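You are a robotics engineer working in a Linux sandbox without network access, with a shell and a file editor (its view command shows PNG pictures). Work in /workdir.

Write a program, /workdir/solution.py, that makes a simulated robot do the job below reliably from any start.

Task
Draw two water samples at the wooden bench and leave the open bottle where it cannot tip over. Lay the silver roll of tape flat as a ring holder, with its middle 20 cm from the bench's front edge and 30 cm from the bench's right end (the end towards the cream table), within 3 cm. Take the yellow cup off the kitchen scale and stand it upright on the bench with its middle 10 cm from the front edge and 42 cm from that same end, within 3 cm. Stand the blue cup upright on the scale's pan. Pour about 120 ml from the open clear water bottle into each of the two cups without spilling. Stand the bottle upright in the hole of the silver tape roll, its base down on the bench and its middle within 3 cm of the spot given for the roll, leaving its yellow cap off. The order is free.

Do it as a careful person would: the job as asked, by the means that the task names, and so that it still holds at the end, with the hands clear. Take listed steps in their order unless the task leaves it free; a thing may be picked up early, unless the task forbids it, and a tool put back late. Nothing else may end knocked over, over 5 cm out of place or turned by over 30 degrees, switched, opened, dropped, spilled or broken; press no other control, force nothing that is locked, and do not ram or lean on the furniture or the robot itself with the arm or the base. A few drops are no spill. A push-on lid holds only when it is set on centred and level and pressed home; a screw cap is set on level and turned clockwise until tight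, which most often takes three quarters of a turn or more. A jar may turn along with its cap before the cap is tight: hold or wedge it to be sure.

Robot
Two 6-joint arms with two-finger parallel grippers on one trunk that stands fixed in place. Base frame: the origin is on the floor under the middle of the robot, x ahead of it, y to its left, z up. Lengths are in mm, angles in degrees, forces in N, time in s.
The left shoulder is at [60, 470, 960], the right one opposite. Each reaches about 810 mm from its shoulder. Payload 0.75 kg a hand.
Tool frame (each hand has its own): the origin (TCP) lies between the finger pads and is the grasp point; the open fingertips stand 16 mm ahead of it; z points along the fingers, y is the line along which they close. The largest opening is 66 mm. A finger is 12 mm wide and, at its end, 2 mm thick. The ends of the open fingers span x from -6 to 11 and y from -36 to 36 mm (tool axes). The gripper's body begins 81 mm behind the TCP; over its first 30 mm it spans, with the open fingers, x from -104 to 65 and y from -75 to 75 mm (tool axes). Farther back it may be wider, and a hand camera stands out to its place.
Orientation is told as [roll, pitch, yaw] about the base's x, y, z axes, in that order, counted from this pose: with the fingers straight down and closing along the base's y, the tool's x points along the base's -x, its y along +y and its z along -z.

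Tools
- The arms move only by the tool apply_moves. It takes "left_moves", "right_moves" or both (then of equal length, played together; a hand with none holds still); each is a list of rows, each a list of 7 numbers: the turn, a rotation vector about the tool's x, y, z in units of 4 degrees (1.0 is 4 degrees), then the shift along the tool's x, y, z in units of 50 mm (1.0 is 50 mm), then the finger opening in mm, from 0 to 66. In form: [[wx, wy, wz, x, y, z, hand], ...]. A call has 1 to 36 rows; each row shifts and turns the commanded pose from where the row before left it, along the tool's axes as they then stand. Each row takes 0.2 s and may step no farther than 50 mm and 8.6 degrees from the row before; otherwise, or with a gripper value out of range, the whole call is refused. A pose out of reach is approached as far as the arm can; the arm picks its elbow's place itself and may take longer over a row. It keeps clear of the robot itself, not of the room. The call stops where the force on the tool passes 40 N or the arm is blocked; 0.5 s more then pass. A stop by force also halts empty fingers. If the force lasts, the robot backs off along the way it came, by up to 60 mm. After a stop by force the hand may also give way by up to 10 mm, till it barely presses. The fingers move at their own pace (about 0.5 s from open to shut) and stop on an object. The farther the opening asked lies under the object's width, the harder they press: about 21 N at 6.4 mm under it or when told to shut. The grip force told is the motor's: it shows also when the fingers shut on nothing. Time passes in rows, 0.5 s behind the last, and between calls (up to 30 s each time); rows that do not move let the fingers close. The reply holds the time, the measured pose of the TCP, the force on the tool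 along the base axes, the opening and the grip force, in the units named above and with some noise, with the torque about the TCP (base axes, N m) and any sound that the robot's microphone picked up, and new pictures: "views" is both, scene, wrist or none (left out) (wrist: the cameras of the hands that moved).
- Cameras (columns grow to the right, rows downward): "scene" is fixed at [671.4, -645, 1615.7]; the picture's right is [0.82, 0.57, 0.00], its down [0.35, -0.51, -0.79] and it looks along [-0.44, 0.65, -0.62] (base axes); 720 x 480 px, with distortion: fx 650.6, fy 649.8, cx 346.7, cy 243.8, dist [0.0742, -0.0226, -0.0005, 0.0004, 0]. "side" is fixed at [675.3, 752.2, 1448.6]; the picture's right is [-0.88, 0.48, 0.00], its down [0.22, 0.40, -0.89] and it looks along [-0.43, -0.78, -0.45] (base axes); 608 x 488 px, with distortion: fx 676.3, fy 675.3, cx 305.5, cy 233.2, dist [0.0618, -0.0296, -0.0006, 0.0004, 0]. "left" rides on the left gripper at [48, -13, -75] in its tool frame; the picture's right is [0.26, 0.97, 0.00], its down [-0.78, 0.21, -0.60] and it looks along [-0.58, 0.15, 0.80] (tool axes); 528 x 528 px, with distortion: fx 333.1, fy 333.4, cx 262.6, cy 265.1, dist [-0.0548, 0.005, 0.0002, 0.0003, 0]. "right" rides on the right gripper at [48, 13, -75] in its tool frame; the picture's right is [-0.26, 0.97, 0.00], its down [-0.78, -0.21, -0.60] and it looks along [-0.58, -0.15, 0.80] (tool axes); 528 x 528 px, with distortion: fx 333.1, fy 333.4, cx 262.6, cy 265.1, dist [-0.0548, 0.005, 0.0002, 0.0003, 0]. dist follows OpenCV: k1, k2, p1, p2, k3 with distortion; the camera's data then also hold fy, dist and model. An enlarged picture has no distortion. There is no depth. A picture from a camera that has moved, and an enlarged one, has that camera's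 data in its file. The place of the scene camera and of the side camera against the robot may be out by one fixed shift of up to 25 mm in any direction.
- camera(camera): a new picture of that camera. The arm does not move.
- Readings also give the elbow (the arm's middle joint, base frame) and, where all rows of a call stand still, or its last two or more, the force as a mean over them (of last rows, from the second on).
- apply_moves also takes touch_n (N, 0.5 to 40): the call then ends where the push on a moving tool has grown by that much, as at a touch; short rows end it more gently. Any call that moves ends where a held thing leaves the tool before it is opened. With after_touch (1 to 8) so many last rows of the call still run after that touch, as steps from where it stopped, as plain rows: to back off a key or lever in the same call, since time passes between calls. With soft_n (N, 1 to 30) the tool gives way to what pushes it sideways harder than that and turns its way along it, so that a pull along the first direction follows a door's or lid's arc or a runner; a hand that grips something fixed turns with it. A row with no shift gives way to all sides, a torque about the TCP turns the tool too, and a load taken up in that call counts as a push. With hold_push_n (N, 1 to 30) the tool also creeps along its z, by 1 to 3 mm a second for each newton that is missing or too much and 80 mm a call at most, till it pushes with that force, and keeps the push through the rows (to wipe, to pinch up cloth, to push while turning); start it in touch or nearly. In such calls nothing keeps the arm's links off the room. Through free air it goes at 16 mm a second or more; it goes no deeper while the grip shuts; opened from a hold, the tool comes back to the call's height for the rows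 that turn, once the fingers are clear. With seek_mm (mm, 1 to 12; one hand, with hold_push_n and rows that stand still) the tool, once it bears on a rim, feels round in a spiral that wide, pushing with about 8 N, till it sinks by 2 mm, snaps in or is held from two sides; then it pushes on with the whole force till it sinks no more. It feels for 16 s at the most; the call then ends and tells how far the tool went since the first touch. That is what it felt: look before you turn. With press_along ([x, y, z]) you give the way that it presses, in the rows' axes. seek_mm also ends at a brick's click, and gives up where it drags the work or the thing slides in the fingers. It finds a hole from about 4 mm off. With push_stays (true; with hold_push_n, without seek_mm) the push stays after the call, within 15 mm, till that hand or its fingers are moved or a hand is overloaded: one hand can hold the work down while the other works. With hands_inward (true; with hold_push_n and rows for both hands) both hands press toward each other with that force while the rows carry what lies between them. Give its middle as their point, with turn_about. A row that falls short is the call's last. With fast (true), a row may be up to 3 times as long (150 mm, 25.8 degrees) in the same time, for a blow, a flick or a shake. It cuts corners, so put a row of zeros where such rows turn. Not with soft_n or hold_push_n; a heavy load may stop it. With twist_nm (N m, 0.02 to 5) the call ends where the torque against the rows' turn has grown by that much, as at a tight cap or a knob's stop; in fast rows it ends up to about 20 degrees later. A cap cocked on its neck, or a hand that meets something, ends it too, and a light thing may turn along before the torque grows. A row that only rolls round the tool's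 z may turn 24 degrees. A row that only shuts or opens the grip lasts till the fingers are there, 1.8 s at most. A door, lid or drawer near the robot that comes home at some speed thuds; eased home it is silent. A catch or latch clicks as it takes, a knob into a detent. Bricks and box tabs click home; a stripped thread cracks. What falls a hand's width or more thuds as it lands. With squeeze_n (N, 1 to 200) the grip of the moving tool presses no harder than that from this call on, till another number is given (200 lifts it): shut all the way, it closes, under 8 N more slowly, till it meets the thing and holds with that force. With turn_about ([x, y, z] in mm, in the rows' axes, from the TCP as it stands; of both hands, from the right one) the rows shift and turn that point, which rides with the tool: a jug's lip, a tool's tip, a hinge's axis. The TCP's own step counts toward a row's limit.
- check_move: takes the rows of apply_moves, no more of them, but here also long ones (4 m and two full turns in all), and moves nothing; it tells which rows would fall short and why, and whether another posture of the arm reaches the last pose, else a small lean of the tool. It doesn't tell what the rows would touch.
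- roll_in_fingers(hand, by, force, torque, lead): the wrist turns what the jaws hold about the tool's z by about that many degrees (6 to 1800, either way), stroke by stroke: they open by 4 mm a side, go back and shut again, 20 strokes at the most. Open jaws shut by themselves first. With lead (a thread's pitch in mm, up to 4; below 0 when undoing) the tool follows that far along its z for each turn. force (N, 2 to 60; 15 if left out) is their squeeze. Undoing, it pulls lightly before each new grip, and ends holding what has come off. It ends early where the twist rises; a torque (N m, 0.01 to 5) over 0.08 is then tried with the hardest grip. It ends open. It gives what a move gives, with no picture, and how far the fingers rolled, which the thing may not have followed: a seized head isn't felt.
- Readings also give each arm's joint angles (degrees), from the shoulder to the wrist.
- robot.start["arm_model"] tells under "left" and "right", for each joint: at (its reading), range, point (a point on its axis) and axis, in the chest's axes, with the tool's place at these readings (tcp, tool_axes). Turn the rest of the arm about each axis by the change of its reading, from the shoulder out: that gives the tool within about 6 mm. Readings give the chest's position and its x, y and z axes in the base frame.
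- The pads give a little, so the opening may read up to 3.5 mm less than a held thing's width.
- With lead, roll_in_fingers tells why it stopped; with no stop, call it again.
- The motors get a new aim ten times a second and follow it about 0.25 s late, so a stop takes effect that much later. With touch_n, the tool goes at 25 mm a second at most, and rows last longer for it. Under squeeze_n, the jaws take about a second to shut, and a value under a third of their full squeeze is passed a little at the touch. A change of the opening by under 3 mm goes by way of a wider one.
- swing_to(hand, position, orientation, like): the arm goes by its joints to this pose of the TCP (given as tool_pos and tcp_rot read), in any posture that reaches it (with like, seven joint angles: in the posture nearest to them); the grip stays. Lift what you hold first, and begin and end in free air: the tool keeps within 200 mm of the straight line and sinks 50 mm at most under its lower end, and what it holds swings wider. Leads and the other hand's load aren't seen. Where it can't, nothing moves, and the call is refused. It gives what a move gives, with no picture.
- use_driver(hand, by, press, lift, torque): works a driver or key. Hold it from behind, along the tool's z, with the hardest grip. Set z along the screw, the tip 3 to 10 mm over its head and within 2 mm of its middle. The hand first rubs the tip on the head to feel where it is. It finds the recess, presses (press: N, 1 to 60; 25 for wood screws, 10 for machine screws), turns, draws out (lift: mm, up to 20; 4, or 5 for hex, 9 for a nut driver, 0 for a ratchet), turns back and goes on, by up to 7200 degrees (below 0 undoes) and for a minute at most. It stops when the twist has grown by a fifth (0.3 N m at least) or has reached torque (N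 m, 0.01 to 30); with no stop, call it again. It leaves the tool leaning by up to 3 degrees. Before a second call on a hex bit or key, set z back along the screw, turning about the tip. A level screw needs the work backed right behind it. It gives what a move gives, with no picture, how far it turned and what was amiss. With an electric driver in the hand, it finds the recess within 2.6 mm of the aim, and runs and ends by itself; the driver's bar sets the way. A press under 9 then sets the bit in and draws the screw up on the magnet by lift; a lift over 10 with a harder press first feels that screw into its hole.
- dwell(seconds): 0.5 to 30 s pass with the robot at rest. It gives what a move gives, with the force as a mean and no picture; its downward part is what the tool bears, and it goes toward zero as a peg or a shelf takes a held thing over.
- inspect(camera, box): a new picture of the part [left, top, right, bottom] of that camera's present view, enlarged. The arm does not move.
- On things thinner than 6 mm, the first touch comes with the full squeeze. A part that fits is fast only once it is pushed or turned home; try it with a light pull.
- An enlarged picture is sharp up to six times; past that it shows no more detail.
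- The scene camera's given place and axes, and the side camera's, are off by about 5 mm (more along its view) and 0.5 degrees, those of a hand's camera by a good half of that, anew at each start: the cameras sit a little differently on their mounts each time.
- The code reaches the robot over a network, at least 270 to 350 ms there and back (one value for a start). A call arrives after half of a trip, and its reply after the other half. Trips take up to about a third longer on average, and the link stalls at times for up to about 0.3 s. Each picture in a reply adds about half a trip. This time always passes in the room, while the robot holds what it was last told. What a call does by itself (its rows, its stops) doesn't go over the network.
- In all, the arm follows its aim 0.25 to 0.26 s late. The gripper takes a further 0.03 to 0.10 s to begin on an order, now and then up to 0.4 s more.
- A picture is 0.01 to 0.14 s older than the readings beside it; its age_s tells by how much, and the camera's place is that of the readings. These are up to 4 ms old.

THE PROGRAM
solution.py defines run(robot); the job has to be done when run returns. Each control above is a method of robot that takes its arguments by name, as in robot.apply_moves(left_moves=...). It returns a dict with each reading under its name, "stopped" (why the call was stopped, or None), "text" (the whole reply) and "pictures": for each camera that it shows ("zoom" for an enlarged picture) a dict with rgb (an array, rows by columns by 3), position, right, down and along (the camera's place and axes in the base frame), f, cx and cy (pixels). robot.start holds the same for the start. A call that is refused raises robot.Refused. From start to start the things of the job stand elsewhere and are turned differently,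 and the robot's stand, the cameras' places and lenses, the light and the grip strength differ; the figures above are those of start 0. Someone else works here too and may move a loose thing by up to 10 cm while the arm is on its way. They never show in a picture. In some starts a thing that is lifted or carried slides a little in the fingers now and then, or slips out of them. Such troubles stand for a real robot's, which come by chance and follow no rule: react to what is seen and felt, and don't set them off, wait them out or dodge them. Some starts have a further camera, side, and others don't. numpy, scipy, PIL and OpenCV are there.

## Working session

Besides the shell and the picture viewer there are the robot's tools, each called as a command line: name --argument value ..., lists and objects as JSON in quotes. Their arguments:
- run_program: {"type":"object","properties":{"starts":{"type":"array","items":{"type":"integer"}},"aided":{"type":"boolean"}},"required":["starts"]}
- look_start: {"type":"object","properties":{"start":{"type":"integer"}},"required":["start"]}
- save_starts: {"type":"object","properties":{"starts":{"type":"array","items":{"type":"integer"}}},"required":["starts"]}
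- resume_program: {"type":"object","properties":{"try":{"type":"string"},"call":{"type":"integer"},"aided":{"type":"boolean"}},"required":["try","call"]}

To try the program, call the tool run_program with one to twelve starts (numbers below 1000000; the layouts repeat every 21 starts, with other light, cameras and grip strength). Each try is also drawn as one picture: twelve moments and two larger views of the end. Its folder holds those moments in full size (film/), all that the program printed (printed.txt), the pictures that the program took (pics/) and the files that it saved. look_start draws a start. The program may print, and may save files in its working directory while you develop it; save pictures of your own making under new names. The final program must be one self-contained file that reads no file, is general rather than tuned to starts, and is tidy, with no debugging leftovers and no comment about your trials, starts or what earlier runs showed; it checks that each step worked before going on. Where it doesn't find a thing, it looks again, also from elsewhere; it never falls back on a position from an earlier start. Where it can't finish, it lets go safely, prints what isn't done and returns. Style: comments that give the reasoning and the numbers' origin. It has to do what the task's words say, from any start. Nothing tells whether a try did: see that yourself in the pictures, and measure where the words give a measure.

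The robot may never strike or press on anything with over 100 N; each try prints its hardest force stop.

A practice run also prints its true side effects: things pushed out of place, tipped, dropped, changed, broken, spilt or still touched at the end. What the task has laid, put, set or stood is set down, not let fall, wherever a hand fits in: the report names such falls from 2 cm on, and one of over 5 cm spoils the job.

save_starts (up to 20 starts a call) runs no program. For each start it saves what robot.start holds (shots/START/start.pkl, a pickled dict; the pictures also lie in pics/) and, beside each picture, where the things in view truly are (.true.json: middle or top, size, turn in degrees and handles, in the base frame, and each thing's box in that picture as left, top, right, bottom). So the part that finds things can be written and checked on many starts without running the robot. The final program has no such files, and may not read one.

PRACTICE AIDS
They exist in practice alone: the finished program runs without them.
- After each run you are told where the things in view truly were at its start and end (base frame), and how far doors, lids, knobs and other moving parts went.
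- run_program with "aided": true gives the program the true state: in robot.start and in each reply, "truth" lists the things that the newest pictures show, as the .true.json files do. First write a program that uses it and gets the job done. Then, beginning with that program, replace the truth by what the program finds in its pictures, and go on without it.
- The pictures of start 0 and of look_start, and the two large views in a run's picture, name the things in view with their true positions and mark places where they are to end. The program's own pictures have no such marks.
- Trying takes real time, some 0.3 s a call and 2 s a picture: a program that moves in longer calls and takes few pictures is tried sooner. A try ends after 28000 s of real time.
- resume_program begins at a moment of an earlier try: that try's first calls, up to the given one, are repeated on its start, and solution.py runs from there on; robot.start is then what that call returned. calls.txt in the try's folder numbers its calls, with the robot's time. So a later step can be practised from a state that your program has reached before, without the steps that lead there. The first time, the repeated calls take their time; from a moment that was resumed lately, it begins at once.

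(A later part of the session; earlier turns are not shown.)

```bash
cd /workdir/dev; cat p4_arm.py p5_eyes.py
```

```text
# ---------------------------------------------------------------------------------------------
# Moving an arm
# ---------------------------------------------------------------------------------------------
ROW_S, ROW_MM, ROW_DEG, MOST_ROWS = 0.2, 50.0, 4.0, 36      # the units and limits of apply_moves
REST_ROWS = 3           # the soft joints creep on for about a second after a move
ROOMY = 25.0            # more clearance than this makes a way no better
CEILING = BENCH_Z + BOTTLE_H + 30   # above this a hand passes over everything within its reach
NO_WAY = -1000.0
SWING_SPEED = 20.0      # degrees a second; faster, the joints' friction nears the force stop
BENT = 12.0             # degrees from straight at which the wrist still follows rows safely
ASTRAY = 90.0, 10.0     # mm and degrees from the command: twice what the loaded arm sags

# The joints are soft and have friction, so a command has to lead the angle that is wanted.
# Fitted to the differences between commands and readings, joint by joint from the waist out.
SAG = np.array([0, 0.165, 0.095, 0.3, 0.25, 0])             # degrees per N m of weight
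FRICTION = np.array([0.14, 0.52, 0.28, 0.3, 0.22, 0.26])    # degrees, the way the joint turns
DRAG = np.array([0, 0.058, 0.02, 0, 0, 0])                  # more of that per N m
LOAD_COUNTS = 1.6       # a load makes the arm sag this much more than its own weight does
# Reversing a heavy joint jolts the arm, which is not worth it for less than this many degrees.
TRIFLE = np.array([0.04, 0.13, 0.1, 0.1, 0.08, 0.08])


def gap_to(points, pose, solid):
    """How far points are from a thing; below zero inside it."""
    local = (points - pose[0]) @ pose[1]
    radius, bottom, top = np.array(solid, float).T[..., None]
    out = norm(local[:, :2]) - radius
    over = np.maximum(bottom - local[:, 2], local[:, 2] - top)
    return np.where((out > 0) & (over > 0), np.hypot(out, over), np.maximum(out, over)).min(0)


def hull(name):
    """Points on a thing's surface, in its own axes."""
    spokes = np.array([level(a) for a in range(0, 360, 20)])
    return np.vstack([radius * spokes + h * UP for radius, bottom, top in SOLIDS[name]
                      for h in np.linspace(bottom, top, 2 + int(top - bottom) // 25)])


def way_through(poses, step=25.0):
    """Poses along straight lines through the given ones, at most step mm or step / 3 deg apart."""
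    way = [poses[0]]
    for a, b in zip(poses, poses[1:]):
        count = math.ceil(max(norm(b[0] - a[0]), 3 * norm(turn_between(a[1], b[1])), 1e-6) / step)
        way += [between(a, b, (i + 1) / count) for i in range(count)]
    return way


def eased(seconds, rest=REST_ROWS):
    """For each row the share of a move that is done by then, starting and stopping gently."""
    count = max(math.ceil(seconds / ROW_S), 1)
    share = np.minimum(np.arange(1, count + 1 + rest) / count, 1)
    return share ** 2 * (3 - 2 * share)


class Arm:
    """Moves one tool to true poses, which the World turns into readings."""

    def __init__(self, robot, world, hand):
        self.robot, self.world, self.hand = robot, world, hand
        self.other = HANDS[1 - HANDS.index(hand)]
        self.linkage = world.linkage[hand]
        self.command, self.opening = world.read[hand], OPEN
        self.sense = np.zeros(6, int)   # the way in which each joint last turned: 1 or -1
        self.extra = np.zeros((3, 6))   # lead found missing lately, in rows indexed by sense

    def pose(self):
        return self.world.tool(self.hand)

    def bearing(self, place):
        """The heading of a place from the shoulder: the wrist is straightest when aimed so."""
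        return heading(place - self.linkage.shoulder)

    # ----- planning --------------------------------------------------------------------------

    def joints_along(self, way, near=0.0, planning=True):
        """Joint readings along a way; None if it leaves the reach or whirls the wrist round.

        Plans keep further from the limits, to leave something for later corrections.
        """
        margin, straightest = (8, 42) if planning else (0, 12)
        path = []
        for pose in way:
            joints = self.world.joints_for(self.hand, pose, near)
            if joints is None or (abs(joints - self.linkage.limits.mean(1))
                                  > np.ptp(self.linkage.limits, axis=1) / 2 - margin).any():
                return None
            if joints[2] < straightest or (path and abs(joints - path[-1]).max() > 60):
                return None
            path.append(joints)
            near = joints[3]
        return path

    def clearance(self, way, opening=None, touching=(), load=None, others=None):
        """The least gap, along a way, from this arm and its load to everything else.

        touching names things that the arm may touch; load is (name, pose in the tool's axes).
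        """
        world, gaps = self.world, [ROOMY]
        carried = [name for name, hand in world.holder.items() if hand == self.hand]
        if load is None and carried:
            load = carried[0], world.local(carried[0])
        things = {name: pose for name, pose in world.poses().items()
                  if name in SOLIDS and name not in (*touching, *carried, load and load[0])}
        middles, radii = map(np.concatenate, zip(*(world.balls(self.hand, pose, opening)
                                                   for pose in way)))
        for beside in others or [None]:
            far_middles, far_radii = world.balls(self.other, beside)
            gaps.append((norm(middles[:, None] - far_middles) - radii[:, None] - far_radii).min()
                        - 15)   # the arms' own planner wants more room than things need
        if load:
            surface = np.vstack([place + hull(load[0]) @ axes.T
                                 for place, axes in (compose(pose, load[1]) for pose in way)])
            middles, radii = np.vstack([middles, surface]), np.pad(radii, (0, len(surface)))
        gaps += [(gap_to(middles, pose, SOLIDS[name]) - radii).min()
                 for name, pose in things.items()]
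        return min(*gaps, (middles[:, 2] - radii - world.on_support(middles)[:, 2]).min())

    def room(self, poses, near=0.0, planning=True, **options):
        """The clearance along lines through these poses; NO_WAY if the arm can't follow them."""
        way = way_through(poses)
        path = self.joints_along(way, near, planning)
        if path is None or min(abs(joints[4]) for joints in path) < 6:  # a straight wrist whirls
            return NO_WAY
        return self.clearance(way, **options)

    def ease(self, pose):
        """A rating of the posture, up to 0.

        The joints' friction shows as force on the tool, the more so the straighter the elbow and
        the wrist are; with both nearly straight it can set off the force stop by itself.
        """
        joints = self.world.joints_for(self.hand, pose, 0)
        if joints is None:
            return NO_WAY
        return min(joints[2] - 72, 0) / 3 + min(abs(joints[4]) - 20, 0) / 2

    def above(self, pose, ceiling, near=0.0):
        """A pose up and back from this one, from which the hand can swing over everything."""
        bearing, options = self.bearing(pose[0]), []
        for pitch, back in itertools.product((0, 20), range(0, 201, 25)):
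            high = pose[0] - back * level(bearing), turn(pitch * level(bearing - 90)) @ pose[1]
            middles, radii = self.world.balls(self.hand, high)
            high = shifted(high, max(0, ceiling - (middles[:, 2] - radii)[:-10].min()) * UP)
            room = min(self.room([pose, high], near, planning=False), self.room([high]), 12)
            options.append((room + self.ease(high) / 5 - pitch / 20 - back / 200, high))
        return best_of(options)[1]

    # ----- moving ----------------------------------------------------------------------------

    def joints_at(self, pose, near):
        joints = self.world.joints_for(self.hand, pose, near)
        if joints is None:
            raise Trouble(f"the {self.hand} arm can't reach where it has to go")
        return joints

    def command_for(self, joints):
        """The command that brings the joints to these readings, coming the way they last turned."""
        torque = self.linkage.torque(joints, LOAD_COUNTS * self.world.load[self.hand])
        lead = self.sense * (FRICTION + DRAG * abs(torque)) - SAG * torque
        return self.linkage.forward(joints + lead + self.extra[self.sense, range(6)])[0]

    def order(self, control, command, **arguments):
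        """Call a control that is to end with this commanded pose, and check that it did.

        Rows are steps from the robot's own commanded pose, so ours must never part from it.
        """
        try:
            reply = control(**arguments)
        except self.robot.Refused as refusal:
            raise Trouble(f"the {self.hand} arm refused to move: {refusal}") from refusal
        self.world.note(reply)
        self.command, read = command, self.world.read[self.hand]
        off = norm(np.array([read[0] - command[0], turn_between(read[1], command[1])]))
        if reply["stopped"] or "out of reach" in reply["text"] or (off > ASTRAY).any():
            # A stop makes the reading the command; a row out of reach ends the call where it is.
            self.extra[:] = 0
            joints = self.world.joints[self.hand]
            self.command = read if reply["stopped"] else self.command_for(joints)
            raise Mishap(self.hand, reply["stopped"] or f"the {self.hand} arm fell short")

    def send(self, commands):
        """Command these poses, one a row or, where a step is too long for that, more."""
        commands = way_through([self.command, *commands])[1:]
        for first in range(0, len(commands), MOST_ROWS):
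            rows, (place, axes) = [], self.command
            for pose in commands[first:first + MOST_ROWS]:
                rows.append([*(turn_between(axes, pose[1]) @ axes / ROW_DEG).tolist(),
                             *((pose[0] - place) @ axes / ROW_MM).tolist(), self.opening])
                place, axes = pose
            self.order(self.robot.apply_moves, (place, axes), **{self.hand + "_moves": rows})

    def follow(self, path, times, rest=REST_ROWS):
        """Take the joints through these readings at about these times."""
        at = eased(times[-1], rest) * times[-1]
        commands, turned_at, sense = [], path[0], self.sense
        for joints in np.transpose([np.interp(at, times, angles) for angles in zip(*path)]):
            change = np.where(abs(joints - turned_at) > TRIFLE, joints - turned_at, 0)
            turned_at = turned_at + change
            sense = np.where(change, np.sign(change), sense).astype(int)
            self.sense += np.sign(sense - self.sense)   # a reversal takes two rows
            self.extra *= np.exp(-abs(change) / 30)
            commands.append(self.command_for(joints))
        self.send(commands)
        if rest:    # what the joints that moved fell short by is added to their lead
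            short = path[-1] - self.joints_at(self.pose(), path[-1][3])
            self.extra[self.sense, range(6)] += short * (turned_at != path[0])
            self.extra = self.extra.clip(-1.5, 1.5)

    def move(self, *poses, speed=80.0, rest=REST_ROWS):
        """Run along lines through these poses; for the speed, 4 mm count as one degree."""
        way = way_through([self.pose(), *poses], 8)
        path = self.joints_along(way, self.world.joints[self.hand][3], planning=False)
        if path is None:
            raise Trouble(f"the {self.hand} arm can't reach where it has to go")
        lengths = np.cumsum([0] + [max(norm(b[0] - a[0]), 4 * norm(turn_between(a[1], b[1])), 1e-6)
                                   for a, b in zip(way, way[1:])])
        self.follow(path, lengths / speed, rest)

    def sweep(self, joints, rest=REST_ROWS):
        """Turn each joint evenly to these readings."""
        start = self.world.joints[self.hand]
        self.follow((start, joints), (0, max(abs(joints - start).max() / SWING_SPEED, 2)), rest)

    def swing(self, pose):
        """Go to a pose by the joints; unlike a line, this may pass the straight wrist.

        Rows can stick where the wrist is straight, so that short stretch is left to swing_to.
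        For more than that, swing_to doesn't keep close enough to a known way.
        """
        start, end = self.world.joints[self.hand], self.joints_at(pose, 0)
        if start[4] * end[4] < 0:
            shares = (abs(start[4]) + np.array([-BENT, BENT])) / abs(end[4] - start[4])
            before, after = start + np.outer(shares.clip(0, 1), end - start)
            self.sweep(before, rest=0)
            place, axes = command = self.command_for(after)
            angles = Rotation.from_matrix(axes @ FINGERS_DOWN).as_euler("xyz", degrees=True)
            with contextlib.suppress(Trouble):      # if it refuses, the rows have to do
                self.order(self.robot.swing_to, command, hand=self.hand, position=place.tolist(),
                           orientation=angles.tolist(), like=np.insert(after, 2, 0).tolist())
        self.sweep(end)

    def roll(self, by, speed):
        """Turn the last joint alone; the others keep their commands and so stay as they are."""
        place, axes = self.command
        self.sense[5] = np.sign(by * self.linkage.sign[5]) or self.sense[5]
        self.send([(place, axes @ about_z(by * share))
                   for share in eased(abs(by) / speed, 2 * REST_ROWS)])

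    def settle(self, pose, within=1.5, tries=4):
        """Correct until the tool is there; within may differ along the tool's three axes."""
        for _ in range(tries):
            place, axes = self.pose()
            if ((abs((pose[0] - place) @ axes) < within).all()
                    and norm(turn_between(axes, pose[1])) < 0.8):
                return
            self.move(pose, speed=40)

    def grip(self, opening):
        """Set the fingers, and give them a second to get there."""
        self.opening = float(opening)
        self.send([self.command] * 5)

    def travel(self, pose):
        """Take the empty hand to a pose: straight if there is room, else over everything."""
        here, near = self.pose(), self.world.joints[self.hand][3]
        if (self.room([here, pose], near, planning=False) > self.clearance([here, pose]) - 3
                and abs(self.joints_along(way_through([here, pose]), near, False)[-1][3]) < 90):
            self.move(pose)
            return
        for ceiling in CEILING + np.array([0, 40, 80]):     # a swing sags between its ends
            out, back = self.above(here, ceiling, near), self.above(pose, ceiling)
            path = np.linspace(self.joints_at(out, near), self.joints_at(back, 0), 16)
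            if self.clearance([self.linkage.forward(joints)[0] for joints in path]) > 12:
                break
        if norm(out[0] - here[0]) > 1:
            self.move(out, rest=0)
        self.swing(back)
        if norm(back[0] - pose[0]) > 1:
            self.move(pose)
# ---------------------------------------------------------------------------------------------
# Looking
# ---------------------------------------------------------------------------------------------
STRAY = 130.0           # others move things by up to 100 mm
SIGHT = about_y(-19)[:, 2]  # in the tool's axes, the line of sight that the fingers hide least


class Eyes:
    """Takes pictures and keeps the World up to date with them."""

    def __init__(self, robot, world):
        self.robot, self.world = robot, world
        self.first = {camera: world.picture(camera, data)
                      for camera, data in robot.start["pictures"].items()}
        self.fixed = [camera for camera in self.first if camera not in HANDS]

    def snap(self, camera):
        return self.world.picture(camera, self.robot.camera(camera=camera)["pictures"][camera])

    def zoom(self, camera, point, radius):
        """An enlarged picture of what lies within radius of a point; None if it is out of view."""
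        eye, whole = self.world.pose(camera), self.first[camera]
        middle = whole.project(eye, point)
        half = radius * whole.focal[0] / norm(point - eye[0])
        box = np.clip([middle - half, middle + half], 0, whole.size).astype(int)
        if (box[1] - box[0] < 0.7 * half).any() or (point - eye[0]) @ eye[1][:, 2] < 0:
            return None
        reply = self.robot.inspect(camera=camera, box=box.ravel().tolist())
        return self.world.picture(camera, reply["pictures"]["zoom"])

    def take(self, cameras, point=None, radius=190):
        """Pictures from these cameras and, if a point is given, of it from the fixed ones."""
        zooms = [self.zoom(camera, point, radius) for camera in self.fixed if point is not None]
        return [self.snap(camera) for camera in cameras] + list(filter(None, zooms))

    def study(self, pictures, afresh=None):
        """Fit all things, and seek those that have gone. Returns the names of the things seen.

        The thing named afresh is sought without trusting that it has stayed in its place.
        """
        world = self.world
        names = [name for name in world.poses() if name != afresh]
        seen, missed = world.fit(pictures, names)
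        if len(missed) > 1:     # likelier than that both have moved is that a camera is off
            world.doubt()
            seen, missed = world.fit(pictures, names, FAR_REACHES)
        for name in missed + [afresh]:
            if name in LOOSE + ("scale",) and name not in world.holder:
                if world.locate(name, pictures, STRAY):
                    seen.append(name)
        return seen

    def viewpoint(self, hand, point, distance, yaw, down):
        """The tool's pose from which its camera has a point in plain view at this distance."""
        axes = aim(yaw, down)
        return point - axes @ (distance * SIGHT + self.world.local(hand)[0]), axes

    def viewpoints(self, arm, points, distance, others=None):
        """Poses for watching these points, the best first: roomy, steep and with nothing between."""
        world, middle, rated = self.world, np.mean(points, 0), []
        poses = world.poses()
        arms = [world.balls(arm.other, beside) for beside in others or [None]]
        for farther, off, down in itertools.product((0, 50, 110), (0, -20, 20, -40, 40),
                                                    (85, 70, 55, 40)):
            pose = self.viewpoint(arm.hand, middle, distance + farther, arm.bearing(middle) + off,
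                                  down)
            eye = compose(pose, world.local(arm.hand))[0]
            shown = world.unhidden(None, eye, points, poses)
            for middles, radii in arms:
                shown &= ~behind_balls(eye, points, middles, radii)
            room = arm.room([pose], others=others)
            if room > 10:
                rated.append((room + 60 * shown.mean() + (down - abs(off) - farther) / 10, pose))
        return [pose for _, pose in sorted(rated, key=lambda option: -option[0])]
```

```bash
cd /workdir/dev; cat p6_job.py
```

```text
# ---------------------------------------------------------------------------------------------
# Handling the things
# ---------------------------------------------------------------------------------------------
HAND_FOR = {"tape": "right", "bottle": "right", "yellow": "left", "blue": "left"}
TITLE = {"tape": "roll", "bottle": "bottle", "yellow": "yellow cup", "blue": "blue cup",
         "scale": "scale", "bench": "bench's corner"}
GRAMS = {"tape": 250.0, "yellow": 45.0, "blue": 45.0, "bottle": 430.0}  # as they make an arm sag
LIFT = 16.0             # things are carried this low, so that one that slips has not far to fall
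OVER_ROLL = TAPE_H + 12
THINNEST = {"tape": 9.0, "yellow": 1.0, "blue": 1.0, "bottle": 52.0}    # they read 18, 3 and 59
HOVER = 42.0            # this far above a pinch the fingertips are clear of the wall

# The roll and the cups are wider than the fingers open, so they are pinched by their wall:
# the wall's radius and height there, its lean, and the opening to go in with.
PINCH = {"tape": ((TAPE_R + TAPE_HOLE_R) / 2, TAPE_H - 14, 0.0, 48.0),
         "yellow": (CUP_RIM_R - 1.5, CUP_H - 7, CUP_TAPER, 36.0),
         "blue": (CUP_RIM_R - 1.5, CUP_H - 7, CUP_TAPER, 36.0)}

# The bottle is held from the side near its weight's middle, high enough for the hand's camera,
# which hangs 65 mm under the fingers, to pass over the roll.
BOTTLE_GRIP_H = 102.0


def pinch_pose(name, place, side, yaw, down):
    """The tool astride a thing's wall, on the left (side 1) or the right (side -1) of it."""
    radius, height, taper, _ = PINCH[name]
    # Slanting fingers trail behind their tips; this centres them on the curved wall.
    ahead = 9 * math.cos(math.radians(down)) * level(yaw)
    return (place + side * radius * level(yaw + 90) + ahead + height * UP,
            turn(-side * taper * level(yaw)) @ aim(yaw, down))


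def pinch_way(pinch):
    """The tool's poses toward a pinch: with the thing in view, over its wall, astride it."""
    over = shifted(pinch, HOVER * UP)
    return shifted(over, -50 * pinch[1][:, 2]), over, pinch


def widest(name):
    return max(radius for radius, _, _ in SOLIDS[name])


class Handler:
    """Grasps, carries and sets down the four loose things, looking before and after."""

    def __init__(self, robot):
        self.world = World(robot.start)
        self.eyes = Eyes(robot, self.world)
        self.arms = {hand: Arm(robot, self.world, hand) for hand in HANDS}
        self.arm_for = {name: self.arms[hand] for name, hand in HAND_FOR.items()}
        self.grams = dict(GRAMS)
        self.engaged = {}   # the thing that a hand's fingers are around, shut on it or not

    def place_of(self, name):
        return self.world.pose(name)[0]

    def bottle_in_roll(self):
        offset = self.place_of("bottle") - self.place_of("tape")
        return norm(offset[:2]) < TAPE_HOLE_R and offset[2] < TAPE_H

    def is_empty(self, name):
        """Whether the fingers have shut too far to have this thing between them."""
        return self.world.opening[HAND_FOR[name]] < THINNEST[name]

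    # ----- looking ---------------------------------------------------------------------------

    def sight(self, arm, name):
        """Find a standing thing afresh: from here, from further off, or anywhere on the bench."""
        eyes, place = self.eyes, self.place_of(name)

        def look():
            return name in eyes.study(eyes.take([arm.hand], place + 60 * UP, 220), afresh=name)

        if look():
            return
        for pose in eyes.viewpoints(arm, place + [[0, 0, 230.0]], 200)[::4][:3]:
            arm.travel(pose)
            if look():
                return
        if not self.world.locate(name, eyes.take([arm.hand, *eyes.fixed])):
            raise Trouble(f"the {TITLE[name]} is not to be seen standing anywhere")

    def check_place(self, name, expected, hand):
        """A Mishap for this hand if a thing has been found away from where it was expected."""
        if norm(self.place_of(name) - expected) > 15:
            raise Mishap(hand, f"the {TITLE[name]} is not where it was")

    def approach(self, name, way):
        """Bring a hand up to a thing in stages, looking whether somebody has moved it.

        way() gives the poses toward the thing, for its place as it is known by then. The last
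        two are returned: the one that the hand has reached, and the grasp.
        """
        arm = self.arm_for[name]
        for stage in range(len(way()) - 1):
            expected = self.place_of(name)
            arm.travel(way()[stage])
            self.sight(arm, name)
            self.check_place(name, expected, arm.hand)
        if norm(arm.pose()[0] - way()[-2][0]) > 30:     # it had to look from elsewhere
            arm.travel(way()[-2])
        self.engaged[arm.hand] = name
        return way()[-2:]

    def check_hold(self, name, hands=None):
        """Measure anew how a thing sits in the fingers; a Mishap if it has left them."""
        world, hand = self.world, HAND_FOR[name]
        pictures = self.eyes.take(hands or [hand],
                                  self.place_of(name) + SOLIDS[name][-1][2] / 2 * UP)
        world.let_slide(name, pictures)
        seen = name in self.eyes.study(pictures)
        if not seen:
            world.loosen(name, 3 * IN_FINGERS)
            seen = (name in world.fit(pictures, [name], FAR_REACHES)[0]
                    or world.locate(name, pictures, STRAY))
        foot = self.place_of(name)
        if foot[2] - world.on_support(foot)[2] < 4 or (not seen and self.is_empty(name)):
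            world.stand(name, foot, 5)
            raise Mishap(hand, f"the {TITLE[name]} has slipped")

    # ----- grasping --------------------------------------------------------------------------

    def plan_pinch(self, name, goal):
        """The steepest pinch that has room both here and at the goal: side, down and yaw."""
        arm = self.arm_for[name]

        def best_yaw(place, side, down):
            options = []
            for off in range(-90, 91, 15):
                pose = pinch_pose(name, place, side, arm.bearing(place) + off, down)
                room = arm.room(pinch_way(pose), touching=[name])
                options.append((min(room, 15) - abs(off) / 30, arm.bearing(place) + off))
            return best_of(options)

        plans = []
        for down, side in itertools.product((88, 75, 66, 58, 50, 42), (1, -1)):
            if plans and best_of(plans)[0] > 15 + down / 5:
                break
            (here, yaw), (there, _) = (best_yaw(place, side, down)
                                       for place in (self.place_of(name), goal))
            plans.append((min(here, there) + down / 5, min(here, there), side, down, yaw))
        _, room, *plan = best_of(plans)
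        if room < 0:
            raise Trouble(f"there is no room to move the {TITLE[name]}")
        return plan

    def straddle(self, name, goal):
        """Bring the open fingers down on either side of a thing's wall."""
        arm = self.arm_for[name]
        side, down, yaw = self.plan_pinch(name, goal)
        over, grasp = self.approach(
            name, lambda: pinch_way(pinch_pose(name, self.place_of(name), side, yaw, down)))
        arm.grip(PINCH[name][3])
        arm.settle(over, 2.5, 2)
        arm.move(grasp, speed=40)
        arm.settle(grasp, (2.5, 1.2, 2.5), 3)

    def bottle_way(self, yaw, down):
        """The tool's poses toward the bottle: two to look from, tips just short of it, holding."""
        grasp = self.place_of("bottle") + BOTTLE_GRIP_H * UP, aim(yaw, down)
        return [shifted(grasp, up * UP - back * level(yaw))
                for back, up in ((110, 25), (72, 12), (38, 0), (0, 0))]

    def reach_round_bottle(self):
        """The fingers open only 2 mm wider than the bottle, so they are centred from close by."""
        arm, options = self.arm_for["bottle"], []
        for off, down in itertools.product(range(-40, 41, 8), (4, 12, 20)):
            yaw = arm.bearing(self.place_of("bottle")) + off
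            room = arm.room(self.bottle_way(yaw, down), touching=["bottle"])
            options.append((min(room, 12) - abs(off) / 8 - down / 8, room, yaw, down))
        _, room, yaw, down = best_of(options)
        if room < 0:
            raise Trouble("there is no room to grasp the bottle")
        near, grasp = self.approach("bottle", lambda: self.bottle_way(yaw, down))
        arm.settle(near, (3, 0.5, 3), 6)
        halfway = between(near, grasp, 0.35)
        arm.move(halfway, speed=25)
        arm.settle(halfway, (3, 0.5, 4), 4)
        arm.move(grasp, speed=20)
        arm.settle(grasp, (3, 1.5, 2), 2)

    def grasp(self, name, goal=None):
        """See to it that a thing is in its hand."""
        hand = HAND_FOR[name]
        if self.engaged.get(hand) != name:
            self.release(hand)
            if name == "bottle":
                self.reach_round_bottle()
            else:
                self.straddle(name, goal)
            self.arms[hand].grip(0)
            if self.is_empty(name):
                raise Mishap(hand, f"the fingers have missed the {TITLE[name]}")
        if name not in self.world.holder:
            self.world.take(name, hand)

    def release(self, hand):
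        """Open the fingers and draw them off: upward from a wall, backward from the bottle."""
        arm, name = self.arms[hand], self.engaged.get(hand)
        if not name:
            return
        self.rest(name)
        arm.grip(PINCH[name][3] if name in PINCH else OPEN)
        here = arm.pose()
        if name in PINCH:
            arm.move(*pinch_way(here)[1::-1], speed=50)
        else:
            back = -level(heading(here[1][:, 2]))
            arm.move(shifted(here, 40 * back), speed=25, rest=0)
            arm.move(shifted(here, 100 * back + 25 * UP), speed=60)
        del self.engaged[hand]
        arm.grip(OPEN)
        self.sight(arm, name)

    # ----- carrying --------------------------------------------------------------------------

    def tool_for(self, name, place, yaw=None):
        """The tool's pose that has the held thing upright at a place.

        yaw is the heading of the hand; without it the hand turns as little as may be.
        """
        local, tool = self.world.local(name), self.arm_for[name].pose()[1]
        axes = tool @ local[1]
        righting = turn(unit(np.cross(axes[:, 2], UP)) * lean(axes))
        if yaw is not None:
            righting = about_z(yaw + 90 - heading((righting @ tool)[:, 1])) @ righting
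        return compose((place, righting @ axes), invert(local))

    def best_yaw(self, name, place):
        """The heading that leaves the hand the most room to set a thing down and draw off."""
        arm, options = self.arm_for[name], []
        touching = ["tape"] if norm(place - self.place_of("tape")) < TAPE_HOLE_R else []
        for off in range(-88, 89, 8):
            low = self.tool_for(name, place + 15 * UP, arm.bearing(place) + off)
            room = arm.room([shifted(low, HOVER * UP), low], touching=touching)
            options.append((min(room, 15) + arm.ease(low) / 2 - abs(off) / 12, off))
        return arm.bearing(place) + best_of(options)[1]

    def route(self, arm, end):
        """The lowest and straightest way with room for the held thing from here to a pose."""
        here, near = arm.pose(), self.world.joints[arm.hand][3]
        across = unit(np.cross(UP, end[0] - here[0]))
        options = []
        for higher, aside in itertools.product((0, 20, 50, 110), (0, 40, -40, 80, -80, 130, -130)):
            height = max(here[0][2], end[0][2]) + higher
            a, b = (shifted(pose, (height - pose[0][2]) * UP) for pose in (here, end))
            way = [a, shifted(between(a, b, 0.5), aside * across), b]
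            room = arm.room(way, near, planning=False)
            options.append((min(room, 10) - higher / 25 - abs(aside) / 60, room, way + [end]))
            if options[0][0] >= 10:
                break
        _, room, way = best_of(options)
        if room < 2:
            raise Trouble("there is no free way for what the hand holds")
        return way

    def lift(self, name):
        """Raise a held thing off its support, and see that it has come along."""
        arm, foot = self.arm_for[name], self.place_of(name)
        height = OVER_ROLL if name == "bottle" and self.bottle_in_roll() else LIFT
        rise = self.world.on_support(foot)[2] + height - foot[2]
        if rise > 4:
            self.world.load[arm.hand] = self.grams[name]
            raised = shifted(arm.pose(), rise * UP)
            arm.move(raised, speed=25)
            arm.settle(raised, 3, 2)
            self.check_hold(name)

    def carry(self, name, end, hands=None):
        """Take a held thing to a pose of the tool. end() gives it, anew after each look."""
        arm = self.arm_for[name]
        self.lift(name)
        arm.move(*self.route(arm, end()), speed=50)
        self.check_hold(name, hands)
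        arm.settle(end(), 2.5, 3)

    def rest(self, name):
        """Note that a thing stands on its support again, which now bears its weight."""
        if name in self.world.holder:
            self.world.stand(name, self.place_of(name), 3)
        self.world.load[HAND_FOR[name]] = 0.0
        self.arm_for[name].extra[:] = 0     # what the arm fell short by was the support's doing

    def lower(self, name, place):
        arm = self.arm_for[name]
        arm.move(self.tool_for(name, place + 3 * UP), speed=25)
        down = self.tool_for(name, place - 2 * UP)      # 2 mm for the error in its height
        arm.move(down, speed=12)
        if arm.pose()[0][2] > down[0][2] + 1:
            arm.move(shifted(arm.pose(), (down[0] - arm.pose()[0]) * UP), speed=12)
        if self.place_of(name)[2] > place[2] + 8:
            raise Mishap(arm.hand, f"the {TITLE[name]} has come down on something")
        self.rest(name)

    def put(self, name, spot):
        """Move a thing to a spot and let go of it. Each look makes the spot's place more exact."""
        def place():
            return self.world.spot(*spot)

        self.grasp(name, place())
        yaw = self.best_yaw(name, place())
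        self.carry(name, lambda: self.tool_for(name, place() + LIFT * UP, yaw))
        self.lower(name, place())
        self.release(HAND_FOR[name])

    def recover(self, hand):
        """After a mishap: keep a thing that is still well held, upright; else draw the hand off."""
        arm, name = self.arms[hand], self.engaged.get(hand)
        if name in self.world.holder and self.world.load[hand]:
            arm.move((arm.pose()[0] + LIFT * UP, self.tool_for(name, np.zeros(3))[1]), speed=40)
            self.check_hold(name)
        else:
            self.release(hand)
```

```bash
cd /workdir/dev; cat p7_job.py; cat tail.py dbg.py build.py
```

```text
# ---------------------------------------------------------------------------------------------
# The job
# ---------------------------------------------------------------------------------------------
SPOTS = {"tape": ("bench", TAPE_SPOT), "yellow": ("bench", YELLOW_SPOT),
         "blue": ("scale", PAN_MIDDLE)}
NEAR_ENOUGH = 15.0      # of the 30 mm allowed; the rest covers the error in seeing and the hole
MOST_STEPS, MOST_MISHAPS = 30, 10   # the job has seven steps; the others are for mishaps

# Pouring is a roll of the wrist alone, which the arm does smoothly. At its end the lip is short
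# of the cup's middle, so that the stream has the far half to land in, and a little above the rim.
LIP_SHORT, LIP_ABOVE = 12.0, 21.0
FIRST_DROP, GRAMS_PER_DEGREE = 77.5, 20.0   # read off the scale while tilting the full bottle
DRY_TILT, MOST_TILT = 62.0, 99.0
# Water goes on running after the display is read: these shares of the last gain are still to
# come if the bottle stays as it is, and if it is righted at once.
RUN_ON, RUN_ON_RIGHTED = 0.55, 0.15

# Places from which the hands survey the bench before anything is known: (hand, TCP, yaw). The
# fingers point down and stay above the bottle's height.
SURVEY = [("right", (330, -330, 1190), 45), ("left", (340, 270, 1190), -45),
          ("right", (360, -380, 1190), -120), ("right", (380, -200, 1200), 20),
          ("left", (300, 150, 1200), -70), ("right", (300, -470, 1200), -150),
          ("right", (400, -420, 1200), 60), ("left", (420, 380, 1200), -60),
          ("right", (450, -300, 1200), -100)]
WANTED = ("yellow", "scale", "blue", "tape", "bottle", "bench")


class Job(Handler):
    def __init__(self, robot):
        super().__init__(robot)
        self.home = dict(self.world.read)
        self.empty = {}             # what the scale showed before each cup was filled
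        self.filled = set()
        self.brim = FIRST_DROP      # the tilt at which the water stands at the lip
        self.lookouts = []          # further poses from which the left hand could watch

    def goal(self, name):
        return self.world.spot(*SPOTS[name])

    def survey(self):
        """Find everything, and let each hand look often enough to learn its joints' errors."""
        world, eyes = self.world, self.eyes

        def seek(pictures, names):
            for name in names:
                if not world.knows(name) and (name != "scale" or world.knows("yellow")):
                    world.locate(name, pictures)

        for hand in HANDS:
            world.fit([eyes.first[hand]], ["fingers"])
        seek([eyes.first[camera] for camera in eyes.fixed], WANTED[:4])
        for count, (hand, place, yaw) in enumerate(SURVEY, 1):
            self.arms[hand].swing((np.array(place, float), aim(yaw, 88)))
            pictures = eyes.take([hand])
            eyes.study(pictures)
            seek(pictures, WANTED if yaw < -90 else WANTED[:5])
            if count >= 3 and all(map(world.knows, WANTED)):
                return
        raise Trouble("could not find the " + ", the ".join(
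            TITLE[name] for name in WANTED if not world.knows(name)))

    # ----- placing ---------------------------------------------------------------------------

    def free_spot(self, name):
        """The nearest place between the job's spots where a thing is in nobody's way."""
        world = self.world
        taken = [(self.place_of(other), widest(other)) for other in LOOSE if other != name]
        taken += [(self.goal(other), widest(other)) for other in ("tape", "yellow")]
        taken += [(world.spot("scale", (x, y)), 40) for x in (-70, 0, 70) for y in (-45, 45)]

        def rating(local):
            here = world.spot("bench", local)
            gap = min(norm(here - place) - radius - widest(name) for place, radius in taken)
            return min(gap, 45) - norm(here - self.place_of(name)) / 20

        return "bench", max(itertools.product(range(60, 300, 20), range(160, 470, 20)), key=rating)

    def bring(self, name, spot):
        """One step toward having a thing at a spot; what is in the way goes first."""
        for other in LOOSE:
            gap = min(norm((self.place_of(other) - at)[:2]) - widest(other) - widest(name)
                      for at in (self.world.spot(*spot), self.place_of(name)))
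            if other != name and gap < 4:
                return self.put(other, self.free_spot(other))
        if "bottle" in self.world.holder:
            if name == "tape":
                return self.put("bottle", self.free_spot("bottle"))
            return self.holster()
        return self.put(name, spot)

    def watch(self, points, others, distance):
        """Bring the left hand's camera to where it sees these points while the right hand works."""
        left = self.arms["left"]
        self.lookouts = self.eyes.viewpoints(left, np.array(points), distance, others + [None])[::3]
        if self.lookouts:
            left.travel(self.lookouts.pop(0))

    def holster(self):
        """Lower the bottle through the roll's hole onto the bench. The fingers stay shut."""
        right = self.arms["right"]
        self.grasp("bottle")
        hole = self.place_of("tape")
        yaw = self.best_yaw("bottle", hole)

        def over_hole(height=OVER_ROLL):
            return self.tool_for("bottle", self.place_of("tape") + height * UP, yaw)

        rim = [hole + TAPE_H * UP + 50 * level(a) for a in range(0, 360, 45)]
        self.watch(rim + [hole + 130 * UP],
                   way_through([right.pose(), over_hole(), over_hole(0)], 60), 280)
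        self.carry("bottle", over_hole, HANDS)
        if not self.is_placed("tape"):
            return
        right.settle(over_hole(), 1.2)
        right.move(over_hole(TAPE_H - 18), speed=20)
        self.check_hold("bottle", HANDS)
        if not self.bottle_in_roll():
            raise Mishap("right", "the bottle has not gone into the hole")
        self.lower("bottle", self.place_of("tape"))

    # ----- pouring ---------------------------------------------------------------------------

    def weigh(self):
        """The grams on the scale's display, read by the left hand's camera."""
        world = self.world
        for tries in range(1, 13):
            picture = self.eyes.zoom("left", world.spot("scale", DISPLAY_MIDDLE), 60)
            if picture:
                world.fit([picture], ["scale"], (8, 4, 3))
                grams = read_display(picture, world.pose("left"), world.pose("scale"))
                if grams is not None:
                    return grams
            if tries % 3 == 0 and self.lookouts:
                self.arms["left"].travel(self.lookouts.pop(0))
                self.eyes.study(self.eyes.take(["left"]))
        raise Trouble("the scale's display can't be read")

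    def lip(self, tool):
        """The lowest point of the tilted bottle's mouth, at this pose of the tool."""
        foot, axes = compose(tool, self.world.local("bottle"))
        return foot + BOTTLE_H * axes[:, 2] - LIP_R * UP

    def pouring_pose(self, cup, yaw, tilt):
        """The tool's pose with the bottle tilted by a roll toward the left of yaw."""
        upright = aim(yaw, 4, -heading(-self.world.local("bottle")[1][:, 2]))
        last = np.zeros(3), upright @ about_z(-self.brim - SAMPLE / GRAMS_PER_DEGREE)
        lip = self.place_of(cup) + (CUP_H + LIP_ABOVE) * UP - LIP_SHORT * level(yaw + 90)
        return lip - self.lip(last), upright @ about_z(-tilt)

    def pouring_way(self, cup, yaw):
        return [self.pouring_pose(cup, yaw, tilt) for tilt in np.linspace(0, self.brim + 8, 9)]

    def plan_pour(self, cup):
        """The heading of the hand that gives the most room and the easiest posture."""
        right, options = self.arms["right"], []
        bearing = right.bearing(self.place_of(cup))
        for yaw in bearing + np.arange(-40, 31, 4):
            way = self.pouring_way(cup, yaw)
            room = right.room(way, others=[self.home["left"]])
            options.append((min(room, 14) + right.ease(way[0]), room, yaw))
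        _, room, yaw = best_of(options)
        if room < 3:
            raise Trouble(f"there is no room to pour into the {TITLE[cup]}")
        return yaw

    def pour(self, cup):
        """Fill a cup on the scale, tilting in small steps until the display shows the sample."""
        right, world = self.arms["right"], self.world
        if norm(self.place_of(cup) - self.goal("blue")) > 45:     # not wholly on the pan
            self.bring(cup, SPOTS["blue"])
            return
        self.grasp("bottle")
        yaw, planned = self.plan_pour(cup), self.place_of(cup)

        def over_cup(tilt):
            self.check_place(cup, planned, "right")
            return self.pouring_pose(cup, yaw, tilt)

        def tilt():
            return lean(world.pose("bottle")[1])

        display = [world.spot("scale", np.add(DISPLAY_MIDDLE, np.multiply(DISPLAY_HALF, corner)))
                   + UP for corner in itertools.product((-1, 1), repeat=2)]
        self.watch(display + [planned + (CUP_H + 25) * UP] * 2,
                   self.pouring_way(cup, yaw)[::2], 230)
        self.sight(self.arms["left"], cup)
        self.check_place(cup, planned, "right")
        if cup not in self.empty:
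            self.empty[cup] = self.weigh()
        self.carry("bottle", lambda: over_cup(0), HANDS)
        right.move(over_cup(DRY_TILT))
        self.check_hold("bottle", HANDS)
        right.settle(over_cup(DRY_TILT), 3)
        right.roll(tilt() - self.brim + 2, 7.5)
        poured = 0
        while True:
            seen, missed = world.fit(self.eyes.take(HANDS), ["bottle", cup], (5, 3))
            if missed or "bottle" not in seen:
                self.check_hold("bottle", HANDS)
            # The bottle may slide in the fingers. That the arm rises as it gets lighter is harmless.
            off = over_cup(tilt())[0] - right.pose()[0]
            gain = self.weigh() - self.empty[cup] - poured
            poured += gain
            if poured + RUN_ON_RIGHTED * gain > SAMPLE - 4:
                break
            if tilt() > MOST_TILT:
                raise Trouble("the bottle has run dry")
            if norm(off[:2]) > 8 or not -20 < off[2] < 8:
                right.move(shifted(right.pose(), off), speed=20)
            missing = SAMPLE - poured - RUN_ON * gain
            right.roll(-np.clip(0.8 * missing / GRAMS_PER_DEGREE, 0, 3), 3)
        self.filled.add(cup)
        self.brim = tilt()
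        right.roll(tilt(), 18)
        poured = self.weigh() - self.empty[cup]
        self.grams[cup] += poured
        self.grams["bottle"] -= poured
        print(f"The {TITLE[cup]} holds {poured} ml.")

    # ----- the whole -------------------------------------------------------------------------

    def is_placed(self, name):
        if name in self.world.holder or not all(map(self.world.knows, WANTED)):
            return False
        if name == "bottle":
            return self.is_placed("tape") and self.bottle_in_roll()
        return norm(self.place_of(name) - self.goal(name)) < NEAR_ENOUGH

    def withdraw(self):
        """Take the hands away from the things."""
        for hand in HANDS:
            self.release(hand)
        for hand in HANDS:
            self.arms[hand].travel(self.home[hand])
        self.look_over()

    def look_over(self):
        """See with the fixed cameras whether everything is still where it was left."""
        if self.world.knows("bench"):
            self.eyes.study(self.eyes.take([], self.world.spot("bench", (170, 420)), 280))

    def undone(self):
        """What is left to do, in order: (words, a step toward it)."""
        def placing(name, words):
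            return self.is_placed(name), words, lambda: self.bring(name, SPOTS[name])

        def filling(cup):
            return cup in self.filled, f"fill the {TITLE[cup]}", lambda: self.pour(cup)

        clear = all(norm(self.arms[hand].pose()[0] - self.home[hand][0]) < 40 for hand in HANDS)
        items = [placing("tape", "lay the roll at its spot"), filling("yellow"),
                 placing("yellow", "stand the yellow cup at its spot"),
                 placing("blue", "stand the blue cup on the scale"), filling("blue"),
                 (self.is_placed("bottle"), "stand the bottle in the roll", self.holster),
                 (clear, "take the hands clear", self.withdraw)]
        return [(words, step) for done, words, step in items if not done]

    def work(self):
        self.survey()
        upset, mishaps = None, 0
        for _ in range(MOST_STEPS):
            if not self.undone():
                return
            try:
                if upset:
                    self.recover(upset)
                    upset = None
                else:
                    self.undone()[0][1]()
            except Mishap as mishap:
                upset, mishaps = mishap.hand, mishaps + 1
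                if mishaps > MOST_MISHAPS:
                    break
                print(f"Going back a step: {mishap}.")
        raise Trouble("there were too many mishaps")

    def give_up(self):
        """Set down what the hands hold, and take them away. What can't be set down is kept."""
        def set_down(name):
            if self.world.load[HAND_FOR[name]]:
                self.lower(name, self.world.on_support(self.place_of(name)))

        for name in list(self.world.holder):
            if self.world.load[HAND_FOR[name]]:
                attempt(self.recover, HAND_FOR[name])
                if name == "bottle" and self.is_placed("tape"):
                    attempt(self.holster)
            if self.world.load[HAND_FOR[name]] and not attempt(self.put, name, self.free_spot(name)):
                attempt(set_down, name)
        for hand, arm in self.arms.items():
            if self.world.load[hand]:
                print(f"The {hand} hand still holds the {TITLE[self.engaged[hand]]}.")
            elif attempt(self.release, hand) or hand not in self.engaged:
                attempt(arm.travel, self.home[hand])
        self.look_over()


def attempt(step, *arguments):
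    """Whether a step went through; if not, the reason is printed."""
    try:
        step(*arguments)
        return True
    except (Mishap, Trouble) as reason:
        print(f"Stopped: {reason}.")
        return False


def run(robot):
    job = Job(robot)
    if not attempt(job.work):
        job.give_up()
    left = [words for words, _ in job.undone()]
    print("Not done: " + "; ".join(left) + "." if left else "The job is done.")


# ======================= development only =======================
import pickle, time, sys, os, traceback
np.set_printoptions(precision=1, suppress=True, linewidth=200)
DEV = dict(replay=None, upto=0, draw=True)
#DEVCONF
def _pack(r):
    r = dict(r)
    r['pictures'] = {c: dict(d, rgb=cv2.imencode('.png', d['rgb'])[1].tobytes()) for c, d in (r.get('pictures') or {}).items()}
    return r
def _unpack(r):
    r = dict(r)
    r['pictures'] = {c: dict(d, rgb=cv2.imdecode(np.frombuffer(d['rgb'], np.uint8), 1)) for c, d in r['pictures'].items()}
    return r
def load_log(path):
    out = []
    with open(path, 'rb') as f:
        while True:
            try: out.append(pickle.load(f))
            except EOFError: return out
class EndOfLog(BaseException): pass
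class Rec:
    def __init__(self, robot, replay=None, upto=0, out='.'):
        self.real, self.n, self.out, self.t = robot, 0, out, 0
        self.old = load_log(replay)[:upto + 1] if replay else []
        self.Refused = robot.Refused if robot else type('Refused', (Exception,), {})
        self.start = _unpack(self.old[0][2]) if self.old else robot.start
        if DEV.get('noside'): self.start = dict(self.start, pictures={c: d for c, d in self.start['pictures'].items() if c != 'side'})
        self.file = open(out + '/calls.pkl', 'wb') if robot else None
        self.save('start', {}, self.start)
        self.txt = open(out + '/log.txt', 'w')
    def save(self, name, kw, r):
        if self.file: pickle.dump((name, kw, _pack(r) if isinstance(r, dict) else r), self.file); self.file.flush()
    def __getattr__(self, name):
        def call(**kw):
            if self.n + 1 < len(self.old):
                self.n += 1
                oname, okw, r = self.old[self.n]
                if oname != name or okw.get('camera') != kw.get('camera'):
                    say('REPLAY DIVERGES', oname, name); raise EndOfLog
                if isinstance(r, str): self.save(name, kw, r); raise self.Refused(r)
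                r = _unpack(r)
            elif self.real is None: raise EndOfLog
            else:
                try: r = getattr(self.real, name)(**kw)
                except self.Refused as e:
                    self.n += 1; self.save(name, kw, str(e)); say('REFUSED', name, e); raise
                self.n += 1
            self.save(name, kw, r)
            self.t = r.get('time_s', self.t)
            for h in HANDS:
                if h + '_ft_force' in r: FORCE[h] = norm(np.array(r[h + '_ft_force']))
            if r.get('stopped'): say('STOPPED', r['stopped'])
            if r.get('sound') or 'icrophone' in r.get('text', '') or 'ound' in r.get('text', ''):
                say('TEXT', [l for l in r['text'].splitlines() if 'ound' in l or 'icrophone' in l])
            return r
        return call
REC = None; FORCE = {}
def say(*a): print(f'{REC.n:3d} {REC.t:5.0f}s', *a, file=REC.txt, flush=True)
def brief(v):
    if isinstance(v, Arm): return v.hand
    if isinstance(v, Picture): return v.camera
    if isinstance(v, tuple) and len(v) == 2 and isinstance(v[1], np.ndarray) and v[1].shape == (3, 3):
        z = v[1][:, 2]; return f'{np.round(v[0])}y{heading(z):.0f}d{-math.degrees(math.asin(np.clip(z[2],-1,1))):.0f}'
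    if isinstance(v, (list, tuple)): return '[' + ','.join(map(brief, v[:6])) + ']'
    if isinstance(v, (float, np.floating)): return f'{v:.2f}'
    return str(v)
def spy(cls, name, after=None, before=False):
    f = getattr(cls, name, None)
    if f is None: return
    def g(self, *a, **k):
        if before: say('>>', name, *map(brief, a))
        r = f(self, *a, **k)
        if after: after(self, r, *a, **k)
        return r
    setattr(cls, name, g)
#DBG
def _fit(w, r, pictures, names=None, *a):
    held = ' '.join(f'{n}@{w.local(n)[0]} foot{w.pose(n)[0]} lean{lean(w.pose(n)[1]):.1f}' for n in w.holder if n in r[0])
    one = f'{names[0]}={w.pose(names[0])[0]}' if names and len(names) == 1 and names[0] != 'fingers' else ''
    say('  fit', brief(pictures), 'seen', ','.join(r[0]), *(['MISSED', r[1]] if r[1] else []), one, held)
    if DEV['draw']:
        os.makedirs(REC.out + '/ov', exist_ok=True)
        for p in pictures: cv2.imwrite(f'{REC.out}/ov/{p.n:03d}_{p.camera}.jpg', overlay(w, p), [1, 85])
def _err(a, pose):
    p, R = a.pose(); return f'err{(p - pose[0]) @ R} {norm(turn_between(R, pose[1])):.1f}deg q{a.world.joints[a.hand].round().astype(int)} F{FORCE.get(a.hand, 0):.0f}'
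spy(World, 'picture', lambda w, r, *a: setattr(r, 'n', REC.n))
spy(World, 'fit', _fit)
spy(World, 'search', lambda w, r, name, *a, **k: say('  search', name, brief(r[0]), brief(r[1][0])))
spy(Arm, 'move', lambda a, r, *p, **k: say('  move', a.hand, brief(p[-1]), _err(a, p[-1])))
spy(Arm, 'roll', lambda a, r, by, sp: say('  roll', round(by,2), 'q', a.world.joints[a.hand], a.pose()[0]))
spy(Arm, 'swing', lambda a, r, p: say('  swing', a.hand, brief(p), _err(a, p)))
spy(Arm, 'grip', lambda a, r, o: say('  grip', a.hand, o, '->', a.world.opening[a.hand]))
for _n in ('survey', 'put', 'straddle', 'reach_round_bottle', 'pour', 'lower', 'release', 'holster', 'recover', 'withdraw', 'give_up'): spy(Job, _n, before=True)
for _n in ('plan_pinch', 'plan_pour', 'best_yaw', 'route', 'weigh'): spy(Job, _n, (lambda n: lambda j, r, *a, **k: say(' ', n, '->', brief(r)))(_n))
spy(Mishap, '__init__', lambda m, r, h, words: say('MISHAP', h, words))
spy(Job, '__init__', lambda j, r, *a: globals().update(JOB=j))
_run = run
def run(robot, out='.'):
    global REC
    REC = Rec(robot, DEV['replay'], DEV['upto'], out)
    t0 = time.process_time()
    try: _run(REC)
    except EndOfLog: pass
    except Exception:
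        say(traceback.format_exc()); print(traceback.format_exc()[-600:])
    w = JOB.world
    say('END cpu', round(time.process_time() - t0), *(f'{n}{p[0]}' for n, p in w.poses().items()))
    for h in HANDS: say(h, 'mount', w.block(h), 'off', w.block((h, 'offsets')), 'give', w.block((h, 'give')), 'base', w.block((h, 'base')))
def overlay(w,pic,names=None,scale=1):
    img=np.clip(pic.rgb,0,255).astype(np.uint8)[...,::-1].copy()
    if scale!=1: img=cv2.resize(img,None,fx=scale,fy=scale,interpolation=cv2.INTER_CUBIC)
    eye,poses=w.pose(pic.camera),w.poses()
    marks=[(n,m) for n in (names or poses) for m in w.outline(n,poses[n],eye[0])]
    if pic.camera in HANDS: marks+=[('fingers',m) for m in finger_outline(w.tool(pic.camera),w.opening[pic.camera])]
    for n,m in marks:
        px,nr=m.seen_from(pic,eye)
        ok=pic.contains(px)
        if n!='fingers': ok&=w.unhidden(n,eye[0],m.points,poses)
        if not ok.any(): continue
        off,f=pic.trace(m,px[ok],nr[ok],3)
        for p,g in zip(px[ok],f):
            cv2.circle(img,tuple(int(round(((v+.5)*scale-.5)*16)) for v in p),22,(0,255,0) if g else (255,0,255),-1,cv2.LINE_AA,4)
    return img
#!/usr/bin/env python3
"""build.py [final | RUN UPTO]: writes ../solution.py"""
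import sys,glob,os
os.chdir('/workdir/dev')
def source(): return ''.join(open(f).read().rstrip('\n')+'\n\n\n' for f in sorted(glob.glob('p[0-9]*_*.py'))).rstrip('\n')+'\n'
def dev(conf=''): return source()+open('tail.py').read().replace('#DBG',open('dbg.py').read()).replace('#DEVCONF',conf)
if __name__=='__main__':
    a=sys.argv[1:]
    if a==['final']: s=source()
    elif a==['noside']: s=dev('DEV.update(noside=True)')
    elif len(a)==2: s=dev(f"DEV.update(replay='/workdir/runs/{a[0]}/calls.pkl',upto={a[1]})")
    else: s=dev()
    compile(s,'solution.py','exec'); open('../solution.py','w').write(s); print(len(s.splitlines()),'lines')
```

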